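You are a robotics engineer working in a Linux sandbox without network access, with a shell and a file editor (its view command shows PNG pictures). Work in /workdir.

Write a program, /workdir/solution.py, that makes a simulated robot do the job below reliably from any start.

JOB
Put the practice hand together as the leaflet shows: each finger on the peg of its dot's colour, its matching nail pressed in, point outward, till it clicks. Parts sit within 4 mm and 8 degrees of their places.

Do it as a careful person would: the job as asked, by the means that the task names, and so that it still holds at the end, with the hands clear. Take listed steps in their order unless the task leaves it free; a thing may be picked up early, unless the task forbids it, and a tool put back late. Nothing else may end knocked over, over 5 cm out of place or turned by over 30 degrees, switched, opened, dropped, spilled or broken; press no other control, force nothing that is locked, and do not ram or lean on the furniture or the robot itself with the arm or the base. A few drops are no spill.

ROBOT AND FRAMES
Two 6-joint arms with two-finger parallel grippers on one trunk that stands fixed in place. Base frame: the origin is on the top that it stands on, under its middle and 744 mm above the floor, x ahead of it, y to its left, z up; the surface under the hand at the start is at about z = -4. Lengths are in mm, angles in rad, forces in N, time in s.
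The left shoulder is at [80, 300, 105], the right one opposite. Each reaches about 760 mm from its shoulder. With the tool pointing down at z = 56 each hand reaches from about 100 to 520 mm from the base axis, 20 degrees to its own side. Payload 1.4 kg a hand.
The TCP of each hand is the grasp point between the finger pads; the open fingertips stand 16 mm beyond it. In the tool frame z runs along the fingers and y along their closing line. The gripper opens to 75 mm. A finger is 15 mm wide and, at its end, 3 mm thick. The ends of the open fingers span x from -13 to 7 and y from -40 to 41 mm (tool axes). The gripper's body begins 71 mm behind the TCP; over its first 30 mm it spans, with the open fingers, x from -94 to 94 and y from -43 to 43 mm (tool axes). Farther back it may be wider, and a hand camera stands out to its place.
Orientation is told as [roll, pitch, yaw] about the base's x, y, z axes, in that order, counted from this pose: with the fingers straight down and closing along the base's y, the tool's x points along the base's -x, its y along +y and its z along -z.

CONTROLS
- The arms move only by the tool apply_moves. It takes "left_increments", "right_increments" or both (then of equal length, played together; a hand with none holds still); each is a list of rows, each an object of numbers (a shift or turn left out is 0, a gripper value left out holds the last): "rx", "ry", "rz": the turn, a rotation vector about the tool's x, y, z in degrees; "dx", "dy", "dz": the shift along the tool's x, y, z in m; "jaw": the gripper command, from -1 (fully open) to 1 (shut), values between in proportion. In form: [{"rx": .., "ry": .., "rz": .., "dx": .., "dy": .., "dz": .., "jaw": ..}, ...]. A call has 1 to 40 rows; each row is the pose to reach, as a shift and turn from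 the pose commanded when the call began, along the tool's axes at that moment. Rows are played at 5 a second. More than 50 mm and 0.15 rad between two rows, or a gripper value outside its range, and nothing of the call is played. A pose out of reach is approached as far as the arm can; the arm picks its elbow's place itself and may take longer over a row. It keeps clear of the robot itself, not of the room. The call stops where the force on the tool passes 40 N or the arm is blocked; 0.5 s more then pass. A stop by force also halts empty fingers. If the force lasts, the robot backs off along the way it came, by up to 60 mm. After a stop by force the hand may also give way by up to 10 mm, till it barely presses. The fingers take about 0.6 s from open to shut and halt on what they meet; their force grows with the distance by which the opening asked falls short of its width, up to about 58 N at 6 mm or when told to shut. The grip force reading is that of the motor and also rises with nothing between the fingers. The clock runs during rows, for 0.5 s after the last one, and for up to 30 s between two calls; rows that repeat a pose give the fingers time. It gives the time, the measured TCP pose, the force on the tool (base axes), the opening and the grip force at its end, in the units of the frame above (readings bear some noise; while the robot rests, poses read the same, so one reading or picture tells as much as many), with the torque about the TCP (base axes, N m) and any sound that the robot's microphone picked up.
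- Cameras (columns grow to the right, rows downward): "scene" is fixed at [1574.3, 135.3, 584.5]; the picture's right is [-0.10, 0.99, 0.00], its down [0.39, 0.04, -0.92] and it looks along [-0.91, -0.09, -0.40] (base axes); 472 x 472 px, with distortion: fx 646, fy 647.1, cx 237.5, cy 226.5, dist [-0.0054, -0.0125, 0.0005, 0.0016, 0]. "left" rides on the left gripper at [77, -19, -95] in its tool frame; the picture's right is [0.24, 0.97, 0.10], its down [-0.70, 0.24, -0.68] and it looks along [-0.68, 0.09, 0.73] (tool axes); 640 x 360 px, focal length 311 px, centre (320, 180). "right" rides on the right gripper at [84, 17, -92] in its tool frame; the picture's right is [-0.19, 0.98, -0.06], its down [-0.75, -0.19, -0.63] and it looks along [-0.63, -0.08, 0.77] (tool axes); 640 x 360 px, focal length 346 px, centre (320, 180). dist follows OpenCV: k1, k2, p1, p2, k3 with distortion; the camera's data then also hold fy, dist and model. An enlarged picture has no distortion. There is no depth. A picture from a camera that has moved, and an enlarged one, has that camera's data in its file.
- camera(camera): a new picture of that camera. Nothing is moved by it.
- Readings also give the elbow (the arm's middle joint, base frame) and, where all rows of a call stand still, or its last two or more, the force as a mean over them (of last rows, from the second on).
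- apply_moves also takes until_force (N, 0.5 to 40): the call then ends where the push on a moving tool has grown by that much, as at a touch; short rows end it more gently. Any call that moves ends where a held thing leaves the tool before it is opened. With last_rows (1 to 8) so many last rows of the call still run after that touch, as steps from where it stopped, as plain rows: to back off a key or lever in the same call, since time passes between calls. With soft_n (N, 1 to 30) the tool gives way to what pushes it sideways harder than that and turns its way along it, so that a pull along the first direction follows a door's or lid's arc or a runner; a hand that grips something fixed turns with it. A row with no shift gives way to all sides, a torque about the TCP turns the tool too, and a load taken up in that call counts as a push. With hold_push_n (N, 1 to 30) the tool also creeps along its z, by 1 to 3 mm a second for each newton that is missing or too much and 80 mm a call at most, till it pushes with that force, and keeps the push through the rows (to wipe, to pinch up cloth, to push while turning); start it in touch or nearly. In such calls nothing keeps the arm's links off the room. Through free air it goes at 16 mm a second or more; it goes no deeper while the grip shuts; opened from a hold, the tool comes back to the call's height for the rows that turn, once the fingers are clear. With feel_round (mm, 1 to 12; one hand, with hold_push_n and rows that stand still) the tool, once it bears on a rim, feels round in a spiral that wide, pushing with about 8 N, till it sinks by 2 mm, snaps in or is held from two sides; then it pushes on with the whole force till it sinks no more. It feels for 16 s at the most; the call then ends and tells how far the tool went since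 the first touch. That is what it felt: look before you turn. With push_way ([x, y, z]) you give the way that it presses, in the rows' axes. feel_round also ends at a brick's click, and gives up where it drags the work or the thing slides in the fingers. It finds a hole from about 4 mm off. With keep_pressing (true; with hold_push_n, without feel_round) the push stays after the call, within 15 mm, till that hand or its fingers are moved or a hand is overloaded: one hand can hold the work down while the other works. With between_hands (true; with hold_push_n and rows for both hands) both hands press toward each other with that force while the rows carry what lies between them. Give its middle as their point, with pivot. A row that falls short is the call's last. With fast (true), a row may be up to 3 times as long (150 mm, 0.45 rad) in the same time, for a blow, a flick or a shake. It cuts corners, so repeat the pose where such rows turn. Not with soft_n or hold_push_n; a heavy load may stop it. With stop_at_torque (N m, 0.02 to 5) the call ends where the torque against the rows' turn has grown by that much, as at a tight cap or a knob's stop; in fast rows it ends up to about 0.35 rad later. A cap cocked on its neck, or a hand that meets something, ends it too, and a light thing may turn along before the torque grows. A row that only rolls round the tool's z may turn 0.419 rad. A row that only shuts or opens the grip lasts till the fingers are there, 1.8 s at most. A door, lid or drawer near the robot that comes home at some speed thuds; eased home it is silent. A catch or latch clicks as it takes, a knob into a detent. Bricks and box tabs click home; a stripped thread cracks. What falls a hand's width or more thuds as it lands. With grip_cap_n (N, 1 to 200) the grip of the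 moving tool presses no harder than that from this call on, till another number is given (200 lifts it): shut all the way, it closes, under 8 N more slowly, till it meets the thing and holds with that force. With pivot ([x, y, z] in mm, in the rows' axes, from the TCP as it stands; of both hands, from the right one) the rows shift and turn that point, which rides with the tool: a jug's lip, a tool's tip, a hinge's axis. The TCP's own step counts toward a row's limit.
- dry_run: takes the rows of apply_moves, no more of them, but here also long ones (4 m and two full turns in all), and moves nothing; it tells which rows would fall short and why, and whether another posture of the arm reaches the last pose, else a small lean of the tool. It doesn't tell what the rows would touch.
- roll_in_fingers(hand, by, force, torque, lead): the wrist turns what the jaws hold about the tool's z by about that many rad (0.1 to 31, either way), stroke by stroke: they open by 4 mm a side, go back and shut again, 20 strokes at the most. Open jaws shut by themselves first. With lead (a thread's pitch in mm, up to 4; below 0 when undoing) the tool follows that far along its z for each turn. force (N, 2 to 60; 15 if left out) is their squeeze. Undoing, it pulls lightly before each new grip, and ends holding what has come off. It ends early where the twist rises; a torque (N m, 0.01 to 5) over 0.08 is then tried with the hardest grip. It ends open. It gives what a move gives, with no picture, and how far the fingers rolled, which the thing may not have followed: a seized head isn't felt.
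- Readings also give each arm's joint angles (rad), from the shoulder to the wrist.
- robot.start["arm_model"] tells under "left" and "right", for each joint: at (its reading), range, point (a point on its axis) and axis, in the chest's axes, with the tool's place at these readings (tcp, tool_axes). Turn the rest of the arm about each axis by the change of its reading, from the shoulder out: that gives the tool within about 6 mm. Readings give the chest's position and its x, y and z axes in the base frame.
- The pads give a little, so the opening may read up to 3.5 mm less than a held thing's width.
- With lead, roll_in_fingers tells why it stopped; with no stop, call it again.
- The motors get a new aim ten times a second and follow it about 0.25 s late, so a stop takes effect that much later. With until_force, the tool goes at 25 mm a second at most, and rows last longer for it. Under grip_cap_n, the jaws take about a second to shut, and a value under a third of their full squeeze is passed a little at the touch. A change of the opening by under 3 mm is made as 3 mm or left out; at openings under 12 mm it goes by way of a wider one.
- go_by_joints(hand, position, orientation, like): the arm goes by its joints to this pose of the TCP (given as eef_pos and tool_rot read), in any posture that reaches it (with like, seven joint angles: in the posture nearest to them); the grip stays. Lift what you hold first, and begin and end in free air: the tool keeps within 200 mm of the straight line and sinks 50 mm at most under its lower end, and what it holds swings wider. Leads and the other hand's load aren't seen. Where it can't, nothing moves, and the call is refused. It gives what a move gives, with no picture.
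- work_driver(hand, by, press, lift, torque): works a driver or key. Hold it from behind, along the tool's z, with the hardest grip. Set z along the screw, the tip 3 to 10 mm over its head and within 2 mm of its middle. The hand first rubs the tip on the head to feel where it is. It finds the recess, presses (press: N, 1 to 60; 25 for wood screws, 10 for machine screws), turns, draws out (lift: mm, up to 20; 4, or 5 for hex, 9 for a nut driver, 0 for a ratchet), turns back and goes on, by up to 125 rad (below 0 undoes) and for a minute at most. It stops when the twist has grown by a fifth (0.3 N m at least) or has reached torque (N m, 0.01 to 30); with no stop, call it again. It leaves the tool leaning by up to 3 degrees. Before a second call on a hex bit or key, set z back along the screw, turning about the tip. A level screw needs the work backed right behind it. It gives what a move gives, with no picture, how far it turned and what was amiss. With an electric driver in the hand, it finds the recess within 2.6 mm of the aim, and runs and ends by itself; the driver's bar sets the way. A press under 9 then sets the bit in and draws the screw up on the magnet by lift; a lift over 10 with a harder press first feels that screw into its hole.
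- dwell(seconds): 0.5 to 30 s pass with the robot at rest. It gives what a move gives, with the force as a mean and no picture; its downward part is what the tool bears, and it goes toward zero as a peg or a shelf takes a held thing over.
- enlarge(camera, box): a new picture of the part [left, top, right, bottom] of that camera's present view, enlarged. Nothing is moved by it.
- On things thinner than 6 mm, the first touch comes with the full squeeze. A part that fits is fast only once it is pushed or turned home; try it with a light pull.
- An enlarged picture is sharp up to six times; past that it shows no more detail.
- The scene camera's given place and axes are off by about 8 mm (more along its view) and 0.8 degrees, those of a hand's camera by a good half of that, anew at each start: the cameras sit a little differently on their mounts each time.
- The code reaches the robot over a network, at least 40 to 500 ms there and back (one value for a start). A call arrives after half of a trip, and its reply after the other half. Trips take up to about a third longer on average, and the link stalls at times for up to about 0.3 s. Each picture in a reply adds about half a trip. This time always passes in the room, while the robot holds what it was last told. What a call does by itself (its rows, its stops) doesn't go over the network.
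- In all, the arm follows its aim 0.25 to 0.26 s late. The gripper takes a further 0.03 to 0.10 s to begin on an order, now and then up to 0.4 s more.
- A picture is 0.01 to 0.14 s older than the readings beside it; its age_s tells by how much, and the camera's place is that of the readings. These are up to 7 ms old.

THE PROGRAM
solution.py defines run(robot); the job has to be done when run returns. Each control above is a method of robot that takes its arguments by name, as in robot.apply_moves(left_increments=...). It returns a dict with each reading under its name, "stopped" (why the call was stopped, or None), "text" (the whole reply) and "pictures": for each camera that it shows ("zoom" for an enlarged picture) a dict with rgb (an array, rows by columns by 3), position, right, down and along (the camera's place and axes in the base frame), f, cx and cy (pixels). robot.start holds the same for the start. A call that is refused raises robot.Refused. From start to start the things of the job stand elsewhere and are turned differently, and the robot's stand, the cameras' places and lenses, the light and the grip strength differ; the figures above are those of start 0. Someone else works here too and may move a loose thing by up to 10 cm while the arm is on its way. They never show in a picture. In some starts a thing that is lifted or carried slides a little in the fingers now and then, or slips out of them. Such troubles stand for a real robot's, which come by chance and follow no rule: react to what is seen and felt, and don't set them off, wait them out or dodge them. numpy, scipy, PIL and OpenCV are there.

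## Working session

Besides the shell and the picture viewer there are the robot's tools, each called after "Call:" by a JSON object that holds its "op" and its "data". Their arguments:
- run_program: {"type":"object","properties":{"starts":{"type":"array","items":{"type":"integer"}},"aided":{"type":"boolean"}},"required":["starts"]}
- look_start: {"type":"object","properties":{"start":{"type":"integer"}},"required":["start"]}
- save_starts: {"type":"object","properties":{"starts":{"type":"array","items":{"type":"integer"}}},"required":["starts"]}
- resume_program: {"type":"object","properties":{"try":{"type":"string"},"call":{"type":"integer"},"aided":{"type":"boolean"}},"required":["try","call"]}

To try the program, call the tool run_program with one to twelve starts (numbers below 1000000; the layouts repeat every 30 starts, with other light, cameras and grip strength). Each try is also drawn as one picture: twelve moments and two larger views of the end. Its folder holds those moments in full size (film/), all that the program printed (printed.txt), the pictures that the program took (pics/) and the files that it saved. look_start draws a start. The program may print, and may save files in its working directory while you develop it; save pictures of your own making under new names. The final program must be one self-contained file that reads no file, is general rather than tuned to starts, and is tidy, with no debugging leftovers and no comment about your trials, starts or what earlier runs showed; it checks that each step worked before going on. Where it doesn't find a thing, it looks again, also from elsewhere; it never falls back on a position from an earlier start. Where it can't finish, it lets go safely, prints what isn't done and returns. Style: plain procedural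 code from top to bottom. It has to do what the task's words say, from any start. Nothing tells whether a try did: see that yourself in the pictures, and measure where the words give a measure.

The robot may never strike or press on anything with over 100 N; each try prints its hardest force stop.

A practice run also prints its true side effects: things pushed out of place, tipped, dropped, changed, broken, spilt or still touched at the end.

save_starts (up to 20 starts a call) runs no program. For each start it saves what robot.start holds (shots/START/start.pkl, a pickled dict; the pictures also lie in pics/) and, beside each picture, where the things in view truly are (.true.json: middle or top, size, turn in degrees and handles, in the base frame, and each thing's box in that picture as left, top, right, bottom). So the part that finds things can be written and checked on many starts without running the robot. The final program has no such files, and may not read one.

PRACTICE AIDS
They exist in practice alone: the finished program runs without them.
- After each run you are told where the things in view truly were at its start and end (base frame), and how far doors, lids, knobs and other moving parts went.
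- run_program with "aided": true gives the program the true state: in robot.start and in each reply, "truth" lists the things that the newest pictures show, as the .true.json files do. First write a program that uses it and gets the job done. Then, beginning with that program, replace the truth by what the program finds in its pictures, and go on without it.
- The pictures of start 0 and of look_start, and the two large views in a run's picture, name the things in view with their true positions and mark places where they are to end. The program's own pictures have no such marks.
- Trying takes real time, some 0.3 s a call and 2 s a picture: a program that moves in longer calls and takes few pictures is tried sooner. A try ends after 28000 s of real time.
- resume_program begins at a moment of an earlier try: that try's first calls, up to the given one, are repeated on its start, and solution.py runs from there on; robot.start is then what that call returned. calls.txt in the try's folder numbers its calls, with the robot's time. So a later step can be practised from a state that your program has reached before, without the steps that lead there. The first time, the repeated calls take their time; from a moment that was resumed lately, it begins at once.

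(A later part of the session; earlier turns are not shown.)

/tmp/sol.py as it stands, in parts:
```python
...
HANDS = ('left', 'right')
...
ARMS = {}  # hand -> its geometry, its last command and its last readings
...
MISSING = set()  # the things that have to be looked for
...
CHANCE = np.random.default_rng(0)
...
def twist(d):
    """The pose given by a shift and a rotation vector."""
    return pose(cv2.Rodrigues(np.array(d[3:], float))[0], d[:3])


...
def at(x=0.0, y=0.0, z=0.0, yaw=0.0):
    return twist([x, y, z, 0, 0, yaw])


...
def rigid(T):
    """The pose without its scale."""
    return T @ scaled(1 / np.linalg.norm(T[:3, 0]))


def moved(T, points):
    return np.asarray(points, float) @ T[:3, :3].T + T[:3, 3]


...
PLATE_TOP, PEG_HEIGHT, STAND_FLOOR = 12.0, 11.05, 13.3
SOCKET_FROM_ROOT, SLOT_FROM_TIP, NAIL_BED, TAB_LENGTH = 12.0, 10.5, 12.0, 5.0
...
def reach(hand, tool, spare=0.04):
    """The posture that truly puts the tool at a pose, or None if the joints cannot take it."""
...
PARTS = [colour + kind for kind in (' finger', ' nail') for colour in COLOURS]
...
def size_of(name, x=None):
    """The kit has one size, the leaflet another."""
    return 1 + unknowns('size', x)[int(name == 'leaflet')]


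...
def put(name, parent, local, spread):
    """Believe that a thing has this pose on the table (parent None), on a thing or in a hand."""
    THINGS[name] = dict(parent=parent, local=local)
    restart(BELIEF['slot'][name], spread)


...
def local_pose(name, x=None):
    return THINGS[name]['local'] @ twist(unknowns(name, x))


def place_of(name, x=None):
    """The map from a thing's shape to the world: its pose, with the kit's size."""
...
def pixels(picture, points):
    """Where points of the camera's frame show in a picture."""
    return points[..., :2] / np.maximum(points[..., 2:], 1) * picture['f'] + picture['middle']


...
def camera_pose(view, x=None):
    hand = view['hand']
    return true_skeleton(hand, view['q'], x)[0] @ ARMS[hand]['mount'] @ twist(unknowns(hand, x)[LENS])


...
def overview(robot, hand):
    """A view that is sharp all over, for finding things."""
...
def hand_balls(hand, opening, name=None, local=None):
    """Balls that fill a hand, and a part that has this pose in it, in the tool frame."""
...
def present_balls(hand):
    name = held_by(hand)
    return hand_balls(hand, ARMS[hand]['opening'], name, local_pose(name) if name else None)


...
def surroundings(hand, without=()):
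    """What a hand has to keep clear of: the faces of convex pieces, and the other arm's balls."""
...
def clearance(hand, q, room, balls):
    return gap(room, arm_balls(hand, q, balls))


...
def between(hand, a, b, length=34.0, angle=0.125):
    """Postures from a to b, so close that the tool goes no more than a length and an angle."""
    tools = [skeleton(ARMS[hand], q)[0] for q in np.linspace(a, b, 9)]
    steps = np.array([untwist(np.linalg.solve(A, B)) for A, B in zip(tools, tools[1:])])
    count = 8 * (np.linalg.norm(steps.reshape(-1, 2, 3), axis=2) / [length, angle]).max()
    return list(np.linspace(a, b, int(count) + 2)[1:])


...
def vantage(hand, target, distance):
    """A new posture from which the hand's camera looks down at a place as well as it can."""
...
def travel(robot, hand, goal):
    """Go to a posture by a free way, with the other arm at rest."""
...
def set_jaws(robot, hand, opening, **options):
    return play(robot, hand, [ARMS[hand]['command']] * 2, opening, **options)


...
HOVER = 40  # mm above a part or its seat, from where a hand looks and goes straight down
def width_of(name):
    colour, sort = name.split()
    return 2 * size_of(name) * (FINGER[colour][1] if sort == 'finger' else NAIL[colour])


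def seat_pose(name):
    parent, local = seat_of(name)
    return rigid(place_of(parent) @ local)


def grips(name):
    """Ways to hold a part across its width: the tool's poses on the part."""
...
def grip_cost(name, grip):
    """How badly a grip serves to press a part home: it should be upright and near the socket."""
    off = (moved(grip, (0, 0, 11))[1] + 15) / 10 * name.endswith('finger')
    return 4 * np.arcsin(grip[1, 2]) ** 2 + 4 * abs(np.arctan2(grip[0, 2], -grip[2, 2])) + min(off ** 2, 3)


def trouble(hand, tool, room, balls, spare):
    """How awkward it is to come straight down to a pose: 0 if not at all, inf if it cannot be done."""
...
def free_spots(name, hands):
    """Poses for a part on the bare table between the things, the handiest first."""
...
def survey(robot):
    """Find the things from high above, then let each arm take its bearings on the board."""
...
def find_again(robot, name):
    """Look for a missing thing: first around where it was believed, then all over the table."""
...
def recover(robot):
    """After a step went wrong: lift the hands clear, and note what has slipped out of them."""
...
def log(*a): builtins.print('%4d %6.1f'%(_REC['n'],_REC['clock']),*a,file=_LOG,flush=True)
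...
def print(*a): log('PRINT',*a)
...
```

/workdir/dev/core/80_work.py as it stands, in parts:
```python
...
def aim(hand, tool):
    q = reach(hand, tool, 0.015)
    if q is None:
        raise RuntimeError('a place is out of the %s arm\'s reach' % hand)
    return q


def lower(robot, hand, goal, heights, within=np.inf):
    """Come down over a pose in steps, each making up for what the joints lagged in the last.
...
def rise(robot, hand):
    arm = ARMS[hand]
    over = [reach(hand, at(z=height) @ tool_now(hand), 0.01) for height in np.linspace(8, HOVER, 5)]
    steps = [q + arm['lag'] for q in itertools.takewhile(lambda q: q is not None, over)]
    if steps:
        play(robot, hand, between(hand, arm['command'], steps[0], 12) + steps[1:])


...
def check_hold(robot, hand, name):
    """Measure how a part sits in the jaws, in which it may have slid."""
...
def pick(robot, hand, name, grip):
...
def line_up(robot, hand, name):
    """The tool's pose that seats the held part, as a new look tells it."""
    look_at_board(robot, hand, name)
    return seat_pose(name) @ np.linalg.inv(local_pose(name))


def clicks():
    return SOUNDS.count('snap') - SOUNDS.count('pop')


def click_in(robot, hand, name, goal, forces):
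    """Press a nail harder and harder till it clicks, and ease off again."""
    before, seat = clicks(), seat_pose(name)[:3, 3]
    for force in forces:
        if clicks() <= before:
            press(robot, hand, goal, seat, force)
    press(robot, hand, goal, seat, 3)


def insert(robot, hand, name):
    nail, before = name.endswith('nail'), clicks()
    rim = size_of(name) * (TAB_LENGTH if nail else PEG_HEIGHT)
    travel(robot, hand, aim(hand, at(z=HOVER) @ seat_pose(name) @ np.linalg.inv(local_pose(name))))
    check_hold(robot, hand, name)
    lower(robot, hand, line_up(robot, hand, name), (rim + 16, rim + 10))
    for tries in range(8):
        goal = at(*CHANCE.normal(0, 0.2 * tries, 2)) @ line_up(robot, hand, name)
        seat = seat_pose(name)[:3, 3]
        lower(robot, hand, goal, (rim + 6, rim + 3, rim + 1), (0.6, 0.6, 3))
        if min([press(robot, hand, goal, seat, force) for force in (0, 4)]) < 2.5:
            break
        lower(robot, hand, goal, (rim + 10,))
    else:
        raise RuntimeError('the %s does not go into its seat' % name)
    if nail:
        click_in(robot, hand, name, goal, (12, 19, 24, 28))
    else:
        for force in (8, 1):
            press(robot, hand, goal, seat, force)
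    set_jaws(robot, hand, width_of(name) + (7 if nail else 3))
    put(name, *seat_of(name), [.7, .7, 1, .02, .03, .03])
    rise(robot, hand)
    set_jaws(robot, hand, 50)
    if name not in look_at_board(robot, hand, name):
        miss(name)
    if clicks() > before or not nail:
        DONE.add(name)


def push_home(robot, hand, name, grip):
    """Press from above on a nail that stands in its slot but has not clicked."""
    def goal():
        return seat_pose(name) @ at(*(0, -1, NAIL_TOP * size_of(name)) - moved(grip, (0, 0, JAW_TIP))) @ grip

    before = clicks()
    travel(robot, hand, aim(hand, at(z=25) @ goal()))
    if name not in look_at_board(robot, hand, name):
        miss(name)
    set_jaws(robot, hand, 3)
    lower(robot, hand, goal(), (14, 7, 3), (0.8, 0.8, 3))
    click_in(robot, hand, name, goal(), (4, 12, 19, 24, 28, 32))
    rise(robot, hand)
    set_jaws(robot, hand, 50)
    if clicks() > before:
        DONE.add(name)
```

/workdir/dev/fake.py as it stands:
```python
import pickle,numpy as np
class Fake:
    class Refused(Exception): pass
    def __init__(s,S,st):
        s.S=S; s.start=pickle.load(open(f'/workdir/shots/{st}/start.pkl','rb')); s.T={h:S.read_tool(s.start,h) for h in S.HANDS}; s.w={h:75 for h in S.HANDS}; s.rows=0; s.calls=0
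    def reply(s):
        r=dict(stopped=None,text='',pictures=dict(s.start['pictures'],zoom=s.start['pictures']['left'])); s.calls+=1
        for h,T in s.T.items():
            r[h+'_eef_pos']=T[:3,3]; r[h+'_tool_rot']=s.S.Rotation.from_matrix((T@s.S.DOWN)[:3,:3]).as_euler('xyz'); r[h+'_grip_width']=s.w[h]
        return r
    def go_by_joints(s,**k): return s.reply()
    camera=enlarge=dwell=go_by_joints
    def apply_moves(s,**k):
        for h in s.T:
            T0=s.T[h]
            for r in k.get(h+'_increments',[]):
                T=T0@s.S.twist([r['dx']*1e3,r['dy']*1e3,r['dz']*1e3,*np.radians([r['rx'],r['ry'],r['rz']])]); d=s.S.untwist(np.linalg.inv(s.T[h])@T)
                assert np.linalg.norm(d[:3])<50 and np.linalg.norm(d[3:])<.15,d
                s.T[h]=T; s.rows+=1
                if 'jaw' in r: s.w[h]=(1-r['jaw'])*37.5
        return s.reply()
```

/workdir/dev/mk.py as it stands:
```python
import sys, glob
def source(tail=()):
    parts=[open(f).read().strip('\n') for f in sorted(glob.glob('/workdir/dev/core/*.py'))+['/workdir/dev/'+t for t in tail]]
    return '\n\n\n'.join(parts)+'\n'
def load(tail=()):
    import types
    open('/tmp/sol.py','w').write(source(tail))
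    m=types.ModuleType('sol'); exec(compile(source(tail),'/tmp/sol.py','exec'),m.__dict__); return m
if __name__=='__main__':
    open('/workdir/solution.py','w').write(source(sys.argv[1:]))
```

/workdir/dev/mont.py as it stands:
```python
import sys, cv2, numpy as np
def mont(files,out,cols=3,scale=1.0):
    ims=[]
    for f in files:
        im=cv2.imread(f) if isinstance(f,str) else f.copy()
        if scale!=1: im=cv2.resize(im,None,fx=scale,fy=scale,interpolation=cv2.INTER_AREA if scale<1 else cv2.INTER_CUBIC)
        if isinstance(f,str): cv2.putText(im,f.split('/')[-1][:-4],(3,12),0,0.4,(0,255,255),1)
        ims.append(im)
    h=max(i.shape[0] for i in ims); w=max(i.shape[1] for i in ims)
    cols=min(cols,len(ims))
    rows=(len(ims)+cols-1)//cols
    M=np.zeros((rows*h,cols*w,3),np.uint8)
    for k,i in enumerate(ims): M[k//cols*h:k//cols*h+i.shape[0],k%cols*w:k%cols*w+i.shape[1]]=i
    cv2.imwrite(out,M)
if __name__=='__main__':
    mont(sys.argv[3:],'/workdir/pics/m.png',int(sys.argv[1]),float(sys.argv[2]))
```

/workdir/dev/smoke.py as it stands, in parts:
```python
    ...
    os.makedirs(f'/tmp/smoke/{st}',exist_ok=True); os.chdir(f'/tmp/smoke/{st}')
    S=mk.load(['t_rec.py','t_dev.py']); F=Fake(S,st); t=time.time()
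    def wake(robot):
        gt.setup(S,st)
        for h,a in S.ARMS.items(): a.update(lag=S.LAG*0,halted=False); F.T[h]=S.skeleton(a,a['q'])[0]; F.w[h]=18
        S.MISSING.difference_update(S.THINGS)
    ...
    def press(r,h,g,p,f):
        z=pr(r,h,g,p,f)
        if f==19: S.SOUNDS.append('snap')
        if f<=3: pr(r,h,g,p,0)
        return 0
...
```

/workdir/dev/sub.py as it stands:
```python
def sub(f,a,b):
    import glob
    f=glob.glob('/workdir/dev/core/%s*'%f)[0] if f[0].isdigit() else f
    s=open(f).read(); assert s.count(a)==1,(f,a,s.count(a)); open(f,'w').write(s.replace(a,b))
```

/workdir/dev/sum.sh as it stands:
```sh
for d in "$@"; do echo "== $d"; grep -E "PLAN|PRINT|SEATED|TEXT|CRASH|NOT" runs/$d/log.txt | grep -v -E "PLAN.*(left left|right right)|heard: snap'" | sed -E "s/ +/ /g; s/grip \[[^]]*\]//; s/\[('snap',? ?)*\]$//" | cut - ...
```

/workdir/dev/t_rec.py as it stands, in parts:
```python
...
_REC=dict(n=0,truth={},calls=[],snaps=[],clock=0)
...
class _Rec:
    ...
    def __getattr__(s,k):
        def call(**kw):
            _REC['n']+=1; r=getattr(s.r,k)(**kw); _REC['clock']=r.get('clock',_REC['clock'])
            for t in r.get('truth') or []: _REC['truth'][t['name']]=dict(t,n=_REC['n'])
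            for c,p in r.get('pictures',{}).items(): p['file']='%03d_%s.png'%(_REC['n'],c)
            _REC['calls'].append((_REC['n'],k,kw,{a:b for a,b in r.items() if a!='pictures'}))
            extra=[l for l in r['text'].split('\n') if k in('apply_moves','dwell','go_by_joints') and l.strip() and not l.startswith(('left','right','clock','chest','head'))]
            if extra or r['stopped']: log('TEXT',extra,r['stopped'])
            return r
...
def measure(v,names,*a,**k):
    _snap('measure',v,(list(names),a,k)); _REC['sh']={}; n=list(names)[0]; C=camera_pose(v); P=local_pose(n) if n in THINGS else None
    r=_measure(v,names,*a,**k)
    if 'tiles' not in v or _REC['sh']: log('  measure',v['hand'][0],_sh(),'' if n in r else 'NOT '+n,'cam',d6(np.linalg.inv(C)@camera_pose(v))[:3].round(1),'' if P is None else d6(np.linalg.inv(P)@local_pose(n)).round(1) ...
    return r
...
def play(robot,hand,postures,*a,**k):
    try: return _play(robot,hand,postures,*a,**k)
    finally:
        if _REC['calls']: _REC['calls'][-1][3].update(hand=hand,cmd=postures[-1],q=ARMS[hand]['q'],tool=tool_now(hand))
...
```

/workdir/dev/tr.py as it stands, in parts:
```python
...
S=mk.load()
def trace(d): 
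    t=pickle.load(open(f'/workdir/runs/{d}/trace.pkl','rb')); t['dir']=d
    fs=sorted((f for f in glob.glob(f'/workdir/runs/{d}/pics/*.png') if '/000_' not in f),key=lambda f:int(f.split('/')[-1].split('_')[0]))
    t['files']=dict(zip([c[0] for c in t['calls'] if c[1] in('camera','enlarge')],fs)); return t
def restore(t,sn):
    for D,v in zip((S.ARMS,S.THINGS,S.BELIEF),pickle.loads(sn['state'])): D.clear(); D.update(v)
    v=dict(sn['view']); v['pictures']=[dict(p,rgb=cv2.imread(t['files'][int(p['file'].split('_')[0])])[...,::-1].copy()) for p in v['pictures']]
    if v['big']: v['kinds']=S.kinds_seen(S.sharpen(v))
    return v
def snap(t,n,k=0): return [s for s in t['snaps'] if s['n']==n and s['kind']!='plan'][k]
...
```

```bash
cd /workdir; sed -i 's/| cut -c1-${W:-130}; done/| grep -v -E "PLAN.*direct|SEATED.*finger" | sed -E "s, cam .*,," | cut -c1-${W:-130} | head -${N:-22}; done/' dev/sum.sh; awk '$1>=385 && $1<=512' runs/017_start13/log.txt | grep -v lower | sed -E "s/ +/ /g" | cut -c1-150 | head -50; python3 dev/tr.py 017_start13 1 427
```

```text
 394 477.3 measure l bob:97 cam [-0.1 -0.4 -0. ] [-0.3 0.1 -0. -0. 0. -0.1]
 394 477.3 measure l hoh:100 cam [ 0.1 -0.1 0.3] [ 0.2 -0.3 -0. 0. -0. -0. ]
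 394 477.3 find l teal nail True ten:97 ('holder', array([ 319., -311., 14., 0., -0., -77.]))
 394 477.3 PLAN teal nail holder right grip [ 0. -2.6 6.3] [ 0. 0. -1.] t direct 0s
 399 492.7 measure r ten:100 cam [-0.1 -0. -0. ] [-0.8 0.4 0. 0. 0. -0. ]
 403 495.8 measure r ten:99 cam [-0. 0. -0.] [-0.2 0.1 -0. 0. 0. -0.1]
 410 502.8 measure r ten:95 cam [-0. 0. 0.] [ 0.4 -0.2 0.3 0.4 -0.4 0.2]
 410 502.8 PLAN teal nail right right grip [ 0.1 -2.7 5.9] [-0.01 -0.01 -1. ] t direct 0s
 413 506.2 measure r ten:96 cam [-0. 0. -0.] [ 0.1 -0.1 0.2 -0.1 -1.4 0.3]
 415 506.2 measure r ten:96 bob:97 tef:98 puf:95 ref:86 blf:98 yef:95 cam [0. 0.1 0.1] [ 0.1 -0.1 0.1 -0.1 -0.6 0.1]
 419 511.1 measure r ten:94 bob:96 tef:100 puf:92 ref:97 blf:96 yef:99 cam [ 0.1 -0.1 -0.1] [-0. -0.2 0.1 -0.2 0.2 0.1]
 423 517.0 press 0 5.0 [0.2 0.1 5. ] [-0.1 -0.1 0. ] F [0.2, -0.8, 3.4] 14.3 rel [-0.1 0.2 5. 0.1 0.1 -0. ]
 424 518.4 press 4 3.5 [ 0.3 -0. 3.5] [-0.2 -0.1 0. ] F [0.6, 1.5, 7.8] 14.3 rel [-0. 0.3 3.5 0.1 0.2 -0. ]
 427 519.8 measure r ten:94 bob:97 tef:37 puf:96 blf:95 yef:100 cam [-0. 0.1 -0. ] [-0. -0.1 0.1 -0.1 0. -0.1]
 427 519.8 PRINT the teal finger is not where it was
 439 528.6 measure r bob:97 cam [-0.1 -0. 0.5] [-0.1 0. -0. -0. 0. 0.1]
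 439 528.6 measure r hoh:94 cam [-0. -0.1 0. ] [ 0. -0.1 0. 0. 0. 0. ]
 439 528.6 measure r tef:100 cam [0. 0. 0.] [-0. 0. -0. 0. 0.1 0. ]
 439 528.6 PLAN teal nail right right grip [ 0.1 -2.3 5.4] [-0.04 0. -1. ] t direct 0s
 442 539.1 measure r ten:96 cam [ 0. 0. -0.] [-0. -0.1 0.1 -0.1 -0.1 -0.1]
 444 539.1 measure r ten:97 bob:98 tef:99 puf:96 ref:96 blf:98 yef:98 cam [ 0. -0.1 -0.1] [ 0. -0.1 0.1 -0.1 -0. -0.1]
 448 543.6 measure r ten:96 bob:97 tef:96 puf:94 ref:82 blf:95 yef:98 cam [ 0. 0.1 -0.1] [-0. -0. 0.1 -0.1 -0. 0. ]
 456 553.5 press 0 5.1 [0.3 0.6 5.1] [-0.3 0.1 -0.1] F [-0.3, -0.6, 3.8] 14.3 rel [-0.6 0.2 5.1 -0.1 0.3 0.1]
 457 554.9 press 4 4.3 [0.6 0.3 4.3] [-0.2 0.1 -0.1] F [0.7, 0.3, 9.2] 14.3 rel [-0.4 0.5 4.3 -0.1 0.2 0.1]
 460 556.3 measure r ten:93 bob:96 tef:59 puf:94 ref:89 blf:97 yef:98 cam [-0. 0.1 0.1] [-0. -0.1 0. -0. 0.1 0. ]
 464 562.1 press 0 5.0 [0.3 0.2 5. ] [ 0.1 -0.1 0.2] F [3.4, 1.3, 4.5] 14.3 rel [-0.4 0.1 5. 0.1 -0.1 -0.2]
 465 563.5 press 4 4.3 [ 0.3 -0.2 4.3] [-0.1 -0.4 0.2] F [-0.6, -0.7, 5.4] 14.3 rel [-0.1 0.1 4.3 0.4 0.1 -0.2]
 468 564.9 measure r ten:93 bob:96 tef:46 puf:95 ref:89 blf:98 yef:98 cam [-0.1 -0. 0.1] [-0. -0. 0. -0.1 0.1 0. ]
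 468 564.9 PRINT the teal finger is not where it was
 479 572.8 measure r bob:86 cam [-0. 0.2 0.4] [ 0.5 0.4 -0. 0. 0. 0.5]
 479 572.8 measure r tef:77 cam [ 0.1 0.1 -0. ] [-0.1 0.3 -0.1 0. 1.3 -0.2]
 479 572.8 PLAN teal nail right right grip [ 0.1 -2. 5. ] [-0.03 0.01 -1. ] t direct 0s
 482 583.4 measure r ten:96 cam [ 0. 0. -0.] [-0. -0. 0.1 -0.1 0. -0. ]
 484 583.4 measure r ten:97 bob:99 tef:97 puf:96 ref:96 blf:98 yef:99 cam [ 0.1 -0.1 0. ] [-0. -0. 0.1 -0. 0. -0.1]
 488 588.0 measure r ten:97 bob:95 tef:100 puf:96 blf:95 yef:95 cam [-0. 0.1 0. ] [-0. -0. 0.1 -0.1 -0.1 0. ]
 497 599.0 press 0 4.8 [ 0. -0.5 4.8] [-0.1 0.2 -0.2] F [0.4, 0.8, 6.6] 14.3 rel [ 0.5 0. 4.8 -0.2 0.1 0.2]
 498 600.6 press 4 3.6 [-0.1 -0.6 3.6] [ 0. 0.2 -0.2] F [-0.4, -1.2, 7.5] 14.3 rel [ 0.6 -0.1 3.6 -0.2 -0. 0.2]
 501 602.0 measure r ten:93 bob:95 tef:59 puf:94 blf:97 yef:99 cam [ 0. -0. 0.1] [-0. -0. 0. -0.1 0.1 -0. ]
 506 608.6 press 0 4.4 [ 0.7 -0.1 4.4] [-0.2 -0.1 0. ] F [-0.1, 0.6, 1.6] 14.3 rel [ 0. 0.3 4.4 0.1 0.2 -0. ]
 507 610.2 press 4 4.0 [ 0.7 -0.4 4. ] [-0.3 -0.3 0. ] F [2.0, 0.2, 5.2] 14.3 rel [ 0.3 0.3 4. 0.3 0.2 -0. ]
 510 611.6 measure r ten:92 bob:96 tef:48 puf:96 blf:94 yef:99 cam [ 0. 0. -0.1] [-0. -0. 0. -0. 0.1 -0. ]
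 510 611.6 PRINT the teal finger is not where it was
427 ['teal nail', 'board', 'purple finger', 'blue finger', 'yellow finger']
```

View /workdir/pics/m.png

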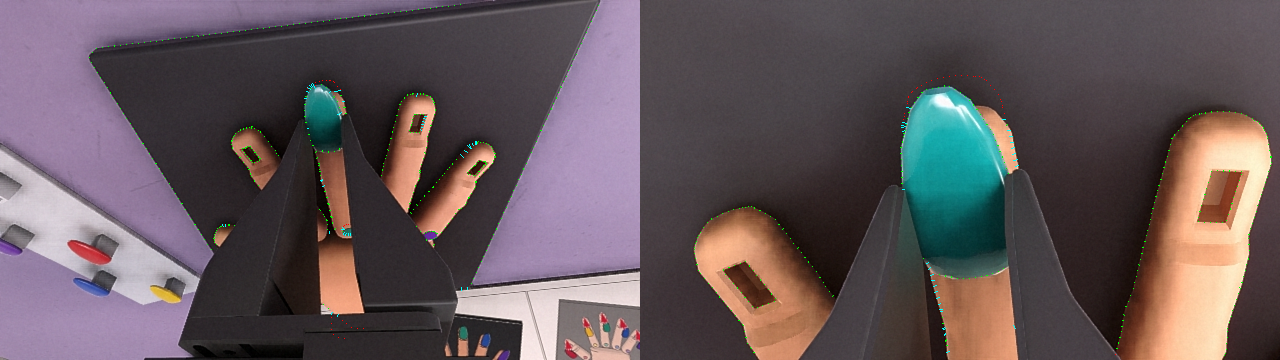

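```bash
cd /workdir; cat > dev/pr.py <<'EOF'
import sys,re
kind=sys.argv[1]
for d in sys.argv[2:]:
    cur=None; o=''
    for l in open(f'/workdir/runs/{d}/log.txt'):
        w=l.split()
        if len(w)<4 or not w[0].isdigit() or int(w[0])>800: continue
        if w[2]=='PLAN' and (w[3],w[4])!=cur:
            cur=(w[3],w[4])
            if w[4]==kind: o+='\n  %s'%w[3][:2]
        if cur and cur[1]==kind:
            if w[2]=='PLAN' and w[5] in('left','right'): o+=' ['+re.search(r'\] ([rt]) ',l)[1]+']'
            if w[2]=='press': o+=(' |' if w[3]=='0' else ' ')+'%s:%s'%(w[3],w[4])+('S' if 'snap' in l else '')+('P' if 'pop' in l else '')
    print(d,o)
EOF
python3 dev/pr.py nail 017_start{1,6,13,22} | cut -c1-250;  python3 dev/pr.py finger 017_start{1,6,13,22} 015_start{5,20} | sed -E 's/ (8|1):[-0-9.]+//g' | tr -d '\n' | sed 's/01[57]_/\n&/g'
```

```text
017_start1 
  te [t] |0:1.3 4:0.7 12:-0.7 19:-2.0S 3:-0.1
  bl [t] |0:1.6 4:0.1 3:0.3 4:0.3 12:-0.8 19:-2.2S 3:-0.7
  ye [t] |0:1.1 4:0.4 12:-0.6 19:-1.5 24:-2.9S 3:-0.3
  pu [t] |0:3.4 4:0.0 3:0.2 4:-0.0 12:-0.6 19:-2.4S 3:-1.0
  re [t] |0:4.9 4:0.7 3:0.8 4:-0.2 12:-2.6S 3:-0.7
017_start6 
  te [t] |0:1.2 4:1.2 12:-0.2 19:-1.6S 3:0.0
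  bl [t] |0:3.8 4:0.9 3:1.2 4:-0.1 12:-1.2 19:-2.4 24:-3.9S 3:-1.0
  ye [t] |0:1.4 4:0.9 12:0.0 19:-1.6S 3:0.1
  pu [t] 1:-0.0 [t] |0:4.3 4:0.8 3:1.0 4:0.1 12:-2.5S 3:-0.8
  re [t] |0:1.6 4:1.2 3:1.2 4:0.3 12:-0.8 19:-2.6S 3:-0.6
017_start13 
  te [t] |0:5.0 4:3.5 [t] |0:5.1 4:4.3 |0:5.0 4:4.3 [t] |0:4.8 4:3.6 |0:4.4 4:4.0
017_start22 
  te [t] |0:4.5 4:1.2 12:-0.1 19:-0.9 24:-2.2S 3:0.1
  bl [t] |0:1.9 4:0.8 3:1.2 4:-0.1 12:-1.7 19:-3.2S 3:-1.1
  ye [t] |0:4.0 4:0.5 12:-0.5 19:-1.7 24:-2.9S 3:-0.4
  pu [t] |0:3.6 4:0.7 3:0.9 4:-0.1 12:-1.4 19:-3.7S 3:-1.0
  re [t] |0:1.1 4:0.3 3:0.4 4:0.2 12:-1.4 19:-3.3S 3:-0.7

017_start1   te [r] [t] |0:2.5 4:1.7  bl [t] |0:1.6 4:1.2  ye [r] |0:3.6 4:2.3  pu [t] |0:1.7 4:1.0  re [r] [r] |0:4.7 4:0.2
017_start6   te [r] [t] |0:2.1 4:1.4  bl [t] |0:2.3 4:0.8  ye [t] |0:1.3 4:0.6  pu [t] |0:3.0 4:0.9  re [r] |0:0.9 4:-0.6
017_start13   te [t] |0:3.7 4:1.3  bl [t] |0:0.9 4:-0.2  ye [r] [t] |0:1.6 4:1.2  pu [r] |0:5.0 4:0.0  re [t] [t] |0:2.5 4:1.0
017_start22   te [t] |0:1.9 4:0.8  bl [r] [t] |0:0.7 4:-0.0  ye [r] |0:10.4 4:9.6 |0:10.3 4:9.2 |0:0.6 4:-0.2  pu [t] |0:0.9 4:-0.4  re [r] [t] |0:2.8 4:0.6
015_start5   te [t] |0:4.1 4:2.7 |0:3.7 4:3.0 |0:3.9 4:1.6  bl [t] |0:1.0 4:-0.1  ye [t] |0:2.2 4:1.9  pu [r] [t] |0:0.9 4:-0.3  re [t] |0:1.0 4:-0.7
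015_start20   te [t] |0:1.9 4:0.7  bl [t] |0:0.6 4:-0.4  ye [t] |0:1.6 4:0.5  pu [t] |0:0.4 4:0.0  re [r] |0:8.9 4:-0.6
```

```bash
cd /workdir; grep -E "press|PLAN" runs/017_start13/log.txt | awk '$1>1718' | awk '{ if($3=="PLAN") printf("\n%s %s:",$1,$4); else printf(" %s:%s%s",$4,$5,($0~/snap/)?"S":"")}' | grep -E "[0-9]:[0-9]" | cut -c1-200 | head -24; cd dev; python3 - <<'EOF'
import pickle
t=pickle.load(open('../runs/017_start13/trace.pkl','rb'))
for c in t['calls']:
    if c[0] in (418,426,459,467,470,500,509):
        print(c[0],[(x['name'][9:15],x['centre'],x.get('yaw'),x.get('foot_top_z')) for x in c[3].get('truth',[]) if x['name'] in('practice middle finger','teal false nail')])
EOF
```

```text
1733 blue: 0:4.9 4:4.0
1762 blue: 0:5.4 4:4.6
1791 blue: 0:5.4 4:4.7 0:5.5 4:4.7 0:5.2 4:4.7
1836 blue: 0:5.8 4:4.5
1869 blue: 0:5.4 4:4.6 0:5.3 4:4.6
1907 blue: 0:5.1 4:4.6
2107 blue: 0:1.8 4:1.0 3:1.1
2198 yellow: 0:4.3 4:3.3
2941 red: 0:5.3 4:3.9 0:4.7 4:4.0 0:5.0 4:3.7 0:4.7 4:4.1 0:6.2 4:4.5 0:5.0 4:4.5 0:5.4 4:4.6 0:5.0 4:3.6
3022 red: 0:5.4 4:4.1
3091 red: 0:5.3 4:4.7
3124 red: 0:5.9 4:5.4 0:5.7 4:5.0
3165 red: 0:5.8 4:4.9 0:5.6 4:5.1 0:5.7 4:5.1 0:5.6 4:5.0
3233 red: 0:6.0 4:5.4
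3261 red: 0:6.7 4:5.8
3289 red: 0:6.4 4:6.0
3317 red: 0:6.7 4:6.2 0:6.8 4:6.0 0:5.5 4:5.0 0:6.0 4:5.3 0:5.9 4:5.1 0:5.9 4:4.9 0:6.0 4:5.4 0:6.3 4:5.8
3417 red: 0:6.6 4:5.9 0:5.9 4:5.2 0:5.3 4:4.8 0:5.6 4:5.1 0:5.4 4:4.9 0:6.1 4:5.2 0:6.6 4:5.4 0:5.7 4:5.1
3512 red: 0:6.2 4:5.3
418 [('middle', [349.0, -97.0, 16.0], -92.0, [6.0, 26.0]), ('e nail', [302.0, -94.0, 32.0], -92.0, [27.0, 37.0])]
426 [('middle', [350.0, -97.0, 21.0], -92.0, [6.0, 35.0]), ('e nail', [305.0, -95.0, 30.0], -93.0, [25.0, 35.0])]
459 [('middle', [349.0, -97.0, 20.0], -92.0, [6.0, 33.0]), ('e nail', [305.0, -96.0, 28.0], -92.0, [23.0, 33.0])]
467 [('middle', [349.0, -97.0, 20.0], -92.0, [6.0, 35.0]), ('e nail', [305.0, -96.0, 30.0], -93.0, [24.0, 35.0])]
470 [('middle', [348.0, -98.0, 16.0], -93.0, [6.0, 26.0]), ('e nail', [392.0, -124.0, 125.0], 42.0, [111.0, 140.0])]
500 [('middle', [349.0, -98.0, 19.0], -94.0, [6.0, 33.0]), ('e nail', [304.0, -95.0, 27.0], -94.0, [22.0, 32.0])]
509 [('middle', [349.0, -98.0, 21.0], -94.0, [6.0, 36.0]), ('e nail', [304.0, -95.0, 30.0], -94.0, [24.0, 35.0])]
```

```bash
cd /workdir; grep -E "find . (teal|blue) finger True" runs/017_start13/log.txt | awk '$1>400' | head -8 | cut -c1-150; python3 dev/tr.py 017_start13 1 521 532 555 676
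```

```text
2107 2274.6   find r blue finger True blf:49 ('board', array([ 373., -105.,   12.,   -0.,    0.,  -92.]))
```

View /workdir/pics/m.png

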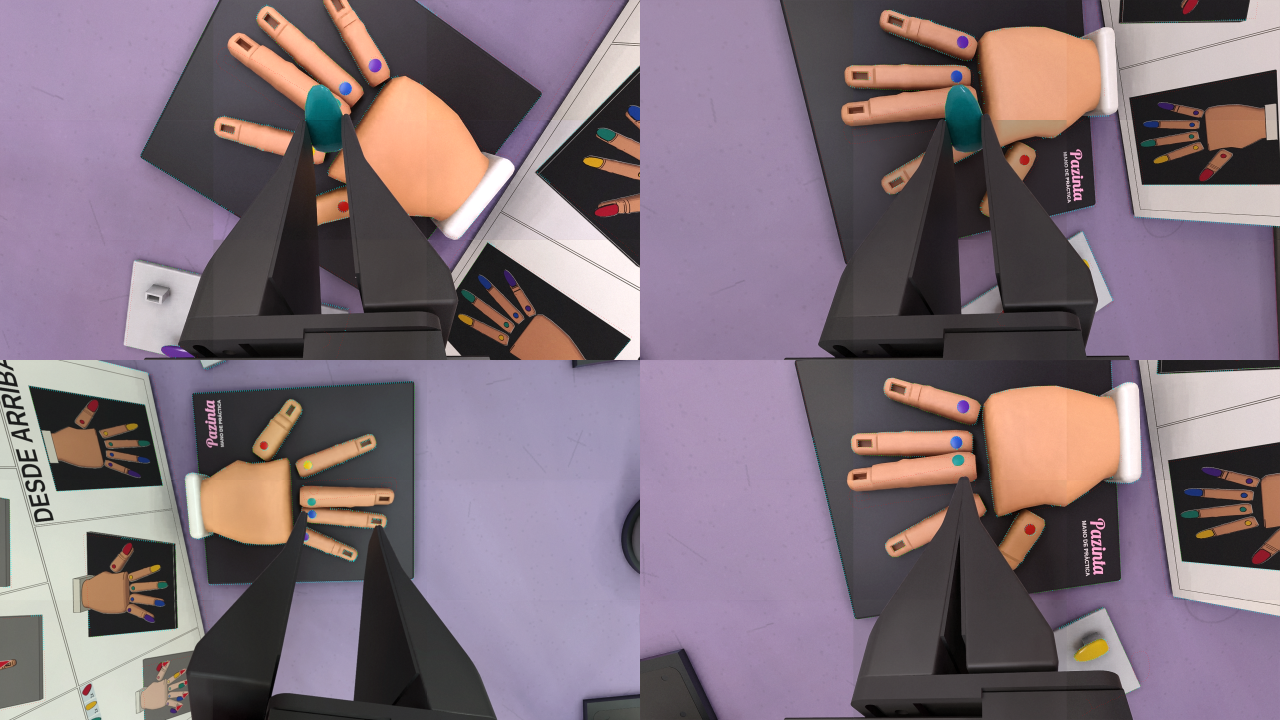

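```bash
cd /workdir/dev
python3 - <<'EOF'
from sub import sub
sub('t_rec.py',"            _REC['n']+=1;","            if _REC['n']>_REC.get('limit',1200): raise KeyError('dev limit')\n            _REC['n']+=1;")
s=open('core/80_work.py').read(); i=s.index('def click_in'); j=s.index("    set_jaws(robot, hand, width_of(name) + (7")
open('core/80_work.py','w').write(s[:i]+'''def press_in(robot, hand, name, goal):
    """Press harder and harder till a finger is down or a nail clicks, and ease off. Did it go down?"""
    nail, before, seat = name.endswith('nail'), clicks(), seat_pose(name)[:3, 3]
    for force in (0, 4, 11, 18, 24, 29):
        height = press(robot, hand, goal, seat, force)
        if force == 4 and height > 7:
            return False
        if clicks() > before if nail else force > 4 and height < 0.5:
            break
    return press(robot, hand, goal, seat, 3 if nail else 1) < 3 or clicks() > before


def insert(robot, hand, name):
    nail, before = name.endswith('nail'), clicks()
    rim = size_of(name) * (TAB_LENGTH if nail else PEG_HEIGHT)
    travel(robot, hand, aim(hand, at(z=HOVER) @ seat_pose(name) @ np.linalg.inv(local_pose(name))))
    for tries in range(5):
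        check_hold(robot, hand, name)
        lower(robot, hand, line_up(robot, hand, name), (rim + 16, rim + 10))
        goal = at(*CHANCE.normal(0, 0.3 * tries, 2)) @ line_up(robot, hand, name)
        lower(robot, hand, goal, (rim + 6, rim + 3, rim + 1), (0.6, 0.6, 3))
        if press_in(robot, hand, name, goal):
            break
        rise(robot, hand)
    else:
        raise RuntimeError('the %s does not go into its seat' % name)
'''+s[j:])
sub('80',"    click_in(robot, hand, name, goal(), (4, 12, 19, 24, 28, 32))\n","    press_in(robot, hand, name, goal())\n")
EOF
cat > t_drop.py <<'EOF'
def _run(robot):
    wake(robot); survey(robot); rng=np.random.default_rng(int(abs(place_of('board')[0,3])))
    for name in PARTS[5:]:
        if name in MISSING: find_again(robot,name)
    for k,name in enumerate(PARTS[5:]+PARTS[:5]):
        try:
            rooms={h:surroundings(h,[name,'holder']) for h in HANDS}; here=rigid(place_of(name))
            opts=sorted(((grip_cost(name,g)+trouble(h,here@g,rooms[h],hand_balls(h,width_of(name)+8),2.5),h,g) for h in HANDS for g in grips(name) if grip_cost(name,g)<1),key=lambda o:o[0])
            if opts[0][0]==np.inf: continue
            _,hand,grip=opts[0]; pick(robot,hand,name,grip)
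            for spot in free_spots(name,[hand]):
                if k in(3,4,8,9): spot=rigid(place_of('board'))@at(*rng.uniform((-60,-70),(60,10)),20,rng.uniform(-3,3))
                T=at(z=45)@spot@twist(np.r_[0,0,0,rng.normal(0,.25,2),0])@grip
                q=reach(hand,T); q2=reach(hand,at(*rng.normal(0,30,2),25)@T)
                if q is not None and q2 is not None and min(clearance(hand,x,rooms[hand],present_balls(hand)) for x in(q,q2))>12: break
            travel(robot,hand,q2); play(robot,hand,between(hand,ARMS[hand]['command'],q)+[q]*2,45)
            put(name,None,at(*spot[:2,3]),[60,60,.2,.002,.002,.3])
            for far in (260,330):
                travel(robot,hand,vantage(hand,spot[:3,3],far)); v=overview(robot,hand); measure(v,['board','holder']); log('DROPPED',name,spot[:2,3].round())
            tn={'teal':'practice middle finger','blue':'practice ring finger','yellow':'practice index finger','purple':'practice little finger','red':'practice thumb'}[name.split()[0]] if 'finger' in name else name.replace(' ',' false ')
            t=_REC['truth'].get(tn); log('TRUTH',t and {a:t[a] for a in t if a not in('box','handles')})
            if t: put(name,None,at(*t['centre'][:2]),[1]*6)
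        except RuntimeError as e: print(e); recover(robot)
    for h in HANDS: travel(robot,h,ARMS[h]['rest'])
EOF
cd ..; python3 dev/smoke.py 13;  python3 dev/mk.py t_rec.py t_dev.py t_drop.py
```

```text
13 R   L   L   R   LR  RFFFFFFFFFF RFFFFFFFFFF RFFFFFFFFFF RFFFFFFFFFF RFFF 1201 3632 43s []
    ~~~~^^^^^^^^^^^^^^^^^^^^^^^^^^^^^^^^^
  File "/tmp/sol.py", line 1383, in play
    try: return _play(robot,hand,postures,*a,**k)
                ~~~~~^^^^^^^^^^^^^^^^^^^^^^^^^^^^
  File "/tmp/sol.py", line 936, in play
    reply = note(robot.apply_moves(**{hand + '_increments': rows}, **options))
                 ~~~~~~~~~~~~~~~~~^^^^^^^^^^^^^^^^^^^^^^^^^^^^^^^^^^^^^^^^^^^
  File "/tmp/sol.py", line 1353, in call
    if _REC['n']>_REC.get('limit',1200): raise KeyError('dev limit')
                                         ^^^^^^^^^^^^^^^^^^^^^^^^^^^
KeyError: 'dev limit'

1201    0.0 END 43 s
```

Call:
{"op": "run_program", "data": {"starts": [13,22], "aided": true}}

```text
start 13: the program ran to its end; ended at 607 s after 544 calls; force stops 0; side effects: none; picture: runs/018_start13/film.png
truly, at the start (base frame, mm): practice hand board middle [397.0, -102.0, 20.0], turned -97.0 degrees; practice thumb middle [420.0, 98.0, 4.0], turned -105.0 degrees; practice index finger middle [424.0, 221.0, 4.0], turned 94.0 degrees; practice middle finger middle [140.0, 12.0, 4.0], turned 39.0 degrees; practice ring finger middle [330.0, 131.0, 4.0], turned -118.0 degrees; practice little finger middle [206.0, -59.0, 4.0], turned 83.0 degrees; red false nail middle [391.0, -292.0, 12.0], turned -77.0 degrees; yellow false nail middle [463.0, -275.0, 12.0], turned -77.0 degrees; teal false nail middle [319.0, -309.0, 12.0], turned -77.0 degrees; blue false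 nail middle [438.0, -331.0, 12.0], turned -77.0 degrees; purple false nail middle [366.0, -348.0, 12.0], turned -77.0 degrees; nail holder middle [401.0, -315.0, 3.0], turned -77.0 degrees; leaflet middle [636.0, -52.0, 118.0], turned -89.0 degrees
truly, at the end (base frame, mm): practice hand board middle [397.0, -102.0, 20.0], turned -97.0 degrees; practice thumb middle [293.0, -113.0, 16.0], turned -71.0 degrees; practice index finger middle [336.0, 244.0, 4.0], turned 136.0 degrees; practice middle finger middle [135.0, 104.0, 4.0], turned 160.0 degrees; practice ring finger middle [366.0, 153.0, 4.0], turned -174.0 degrees; practice little finger middle [352.0, -82.0, 17.0], turned -126.0 degrees; red false nail middle [367.0, -126.0, 11.0], turned -22.0 degrees; yellow false nail middle [238.0, 57.0, 1.0], turned -69.0 degrees; teal false nail middle [271.0, 29.0, -2.0], turned 127.0 degrees; blue false nail middle [203.0, 50.0, -2.0], turned 138.0 degrees; purple false nail middle [341.0, -137.0, 11.0], turned -26.0 degrees; nail holder middle [400.0, -315.0, 3.0], turned -77.0 degrees
['teal finger', 'blue finger', 'yellow finger', 'purple finger', 'red finger', 'teal nail', 'blue nail', 'yellow nail', 'purple nail', 'red nail'] 544 calls 513 s

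start 22: the program ran to its end; ended at 445 s after 537 calls; force stops 0; side effects: none; picture: runs/018_start22/film.png
truly, at the start (base frame, mm): practice hand board middle [372.0, -37.0, 18.0], turned -80.0 degrees; practice thumb middle [228.0, 247.0, 2.0], turned 96.0 degrees; practice index finger middle [465.0, 200.0, 2.0], turned 97.0 degrees; practice middle finger middle [162.0, -20.0, 2.0], turned 12.0 degrees; practice ring finger middle [372.0, 167.0, 2.0], turned 76.0 degrees; practice little finger middle [326.0, 250.0, 2.0], turned -19.0 degrees; red false nail middle [376.0, -205.0, 10.0], turned -90.0 degrees; yellow false nail middle [445.0, -205.0, 10.0], turned -90.0 degrees; teal false nail middle [307.0, -205.0, 10.0], turned -90.0 degrees; blue false nail middle [411.0, -250.0, 10.0], turned -90.0 degrees; nail holder middle [381.0, -227.0, 2.0], turned -90.0 degrees; leaflet middle [637.0, -9.0, 119.0], turned -88.0 degrees
truly, at the end (base frame, mm): practice hand board middle [372.0, -37.0, 18.0], turned -80.0 degrees; practice thumb middle [321.0, -21.0, 14.0], turned -4.0 degrees; practice index finger middle [450.0, 179.0, 2.0], turned 104.0 degrees; practice middle finger middle [122.0, -14.0, 1.0], turned 31.0 degrees; practice ring finger middle [383.0, 139.0, 1.0], turned 65.0 degrees; practice little finger middle [339.0, -92.0, 14.0], turned -10.0 degrees; red false nail middle [298.0, -88.0, 8.0], turned -37.0 degrees; yellow false nail middle [158.0, 117.0, -3.0], turned 17.0 degrees; teal false nail middle [88.0, 24.0, -3.0], turned 86.0 degrees; blue false nail middle [224.0, 122.0, -3.0], turned -55.0 degrees; purple false nail middle [243.0, -102.0, -3.0], turned -23.0 degrees; nail holder middle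 [379.0, -230.0, 2.0], turned -90.0 degrees
['teal finger', 'blue finger', 'yellow finger', 'purple finger', 'red finger', 'teal nail', 'blue nail', 'yellow nail', 'purple nail', 'red nail'] 537 calls 427 s
```

```bash
cd /workdir; for s in 13 22; do grep -E "TRUTH|PRINT|CRASH" runs/018_start$s/log.txt | cut -c1-230; done
```

```text
 179  194.7 TRUTH {'name': 'teal false nail', 'centre': [271.0, 29.0, -2.0], 'size': [16.0, 31.0, 10.0], 'yaw': 127.0, 'tilt': 180, 'foot_top_z': [-6.0, 3.0], 'n': 179}
 219  234.0 TRUTH {'name': 'blue false nail', 'centre': [204.0, 51.0, -2.0], 'size': [15.0, 31.0, 10.0], 'yaw': 139.0, 'tilt': 180, 'foot_top_z': [-6.0, 3.0], 'n': 219}
 258  271.5 TRUTH {'name': 'yellow false nail', 'centre': [238.0, 57.0, 1.0], 'size': [15.0, 31.0, 10.0], 'yaw': -69.0, 'tilt': 90, 'foot_top_z': [-6.0, 9.0], 'n': 258}
 298  317.2 TRUTH {'name': 'purple false nail', 'centre': [352.0, -129.0, 10.0], 'size': [14.0, 31.0, 10.0], 'yaw': 145.0, 'tilt': 44, 'foot_top_z': [2.0, 18.0], 'n': 298}
 337  356.8 TRUTH {'name': 'red false nail', 'centre': [356.0, -104.0, 11.0], 'size': [18.0, 31.0, 10.0], 'yaw': -72.0, 'tilt': 180, 'foot_top_z': [6.0, 15.0], 'n': 337}
 379  412.4 TRUTH {'name': 'practice middle finger', 'centre': [135.0, 104.0, 4.0], 'size': [19.0, 96.0, 20.0], 'yaw': 160.0, 'tilt': 0, 'foot_top_z': [-6.0, 14.0], 'n': 379}
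 420  459.6 TRUTH {'name': 'practice ring finger', 'centre': [366.0, 153.0, 4.0], 'size': [18.0, 89.0, 20.0], 'yaw': -174.0, 'tilt': 0, 'foot_top_z': [-6.0, 14.0], 'n': 420}
 461  505.3 TRUTH {'name': 'practice index finger', 'centre': [336.0, 244.0, 4.0], 'size': [19.0, 84.0, 20.0], 'yaw': 136.0, 'tilt': 0, 'foot_top_z': [-6.0, 14.0], 'n': 461}
 501  549.7 TRUTH {'name': 'practice little finger', 'centre': [353.0, -84.0, 17.0], 'size': [17.0, 69.0, 20.0], 'yaw': -102.0, 'tilt': 74, 'foot_top_z': [5.0, 30.0], 'n': 501}
 542  596.6 TRUTH {'name': 'practice thumb', 'centre': [293.0, -113.0, 16.0], 'size': [22.0, 65.0, 20.0], 'yaw': -71.0, 'tilt': 0, 'foot_top_z': [6.0, 26.0], 'n': 542}
 165  141.1 TRUTH {'name': 'teal false nail', 'centre': [88.0, 24.0, -3.0], 'size': [14.0, 29.0, 9.0], 'yaw': 86.0, 'tilt': 180, 'foot_top_z': [-7.0, 2.0], 'n': 165}
 208  173.0 TRUTH {'name': 'blue false nail', 'centre': [224.0, 122.0, -3.0], 'size': [14.0, 29.0, 9.0], 'yaw': -55.0, 'tilt': 180, 'foot_top_z': [-7.0, 2.0], 'n': 208}
 247  200.7 TRUTH {'name': 'yellow false nail', 'centre': [196.0, 25.0, -3.0], 'size': [14.0, 29.0, 9.0], 'yaw': 5.0, 'tilt': 39, 'foot_top_z': [-11.0, 5.0], 'n': 247}
 293  240.2 TRUTH {'name': 'purple false nail', 'centre': [243.0, -102.0, -3.0], 'size': [13.0, 29.0, 9.0], 'yaw': -23.0, 'tilt': 180, 'foot_top_z': [-7.0, 2.0], 'n': 283}
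 332  269.1 TRUTH {'name': 'red false nail', 'centre': [298.0, -88.0, 8.0], 'size': [16.0, 29.0, 9.0], 'yaw': -37.0, 'tilt': 15, 'foot_top_z': [0.0, 16.0], 'n': 332}
 374  306.3 TRUTH {'name': 'practice middle finger', 'centre': [122.0, -14.0, 1.0], 'size': [18.0, 89.0, 19.0], 'yaw': 31.0, 'tilt': 90, 'foot_top_z': [-8.0, 11.0], 'n': 374}
 414  338.7 TRUTH {'name': 'practice ring finger', 'centre': [383.0, 139.0, 1.0], 'size': [17.0, 82.0, 19.0], 'yaw': 65.0, 'tilt': 90, 'foot_top_z': [-8.0, 10.0], 'n': 414}
 454  367.8 TRUTH {'name': 'practice index finger', 'centre': [450.0, 179.0, 2.0], 'size': [17.0, 78.0, 19.0], 'yaw': 104.0, 'tilt': 0, 'foot_top_z': [-7.0, 12.0], 'n': 454}
 495  407.1 TRUTH {'name': 'practice little finger', 'centre': [339.0, -92.0, 14.0], 'size': [15.0, 64.0, 19.0], 'yaw': -10.0, 'tilt': 0, 'foot_top_z': [4.0, 23.0], 'n': 495}
 535  438.2 TRUTH {'name': 'practice thumb', 'centre': [321.0, -21.0, 14.0], 'size': [20.0, 60.0, 19.0], 'yaw': -4.0, 'tilt': 0, 'foot_top_z': [4.0, 23.0], 'n': 535}
```

```bash
cd /workdir; sed -i 's/f==19/f==18/' dev/smoke.py; cd dev; cat > t.py <<'EOF'
from tr import *
ims=[]
for d in ('018_start13','018_start22'):
    t=trace(d)
    for l in open(f'../runs/{d}/log.txt'):
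        if 'TRUTH' in l:
            x=eval(l[l.index('{'):]); n=int(l.split()[0]); ns=[s['n'] for s in t['snaps'] if s['kind']=='measure' and s['view']['big'] and s['n']<n]
            v=restore(t,snap(t,max(ns))); p=np.array(x['centre'])+[0,0,6]
            uv=S.pixels(v['pictures'][0],S.moved(np.linalg.inv(S.camera_pose(v)),p)); r=110 if 'nail' in x['name'] else 240
            ims.append(cv2.resize(cv2.getRectSubPix(v['pictures'][0]['rgb'],(2*r,2*r),tuple(uv)),(250,250)))
cv2.imwrite('../pics/m.png',np.vstack([np.hstack(ims[i:i+5]) for i in range(0,20,5)])[...,::-1])
EOF
python3 t.py
```

```text
(no output)
```

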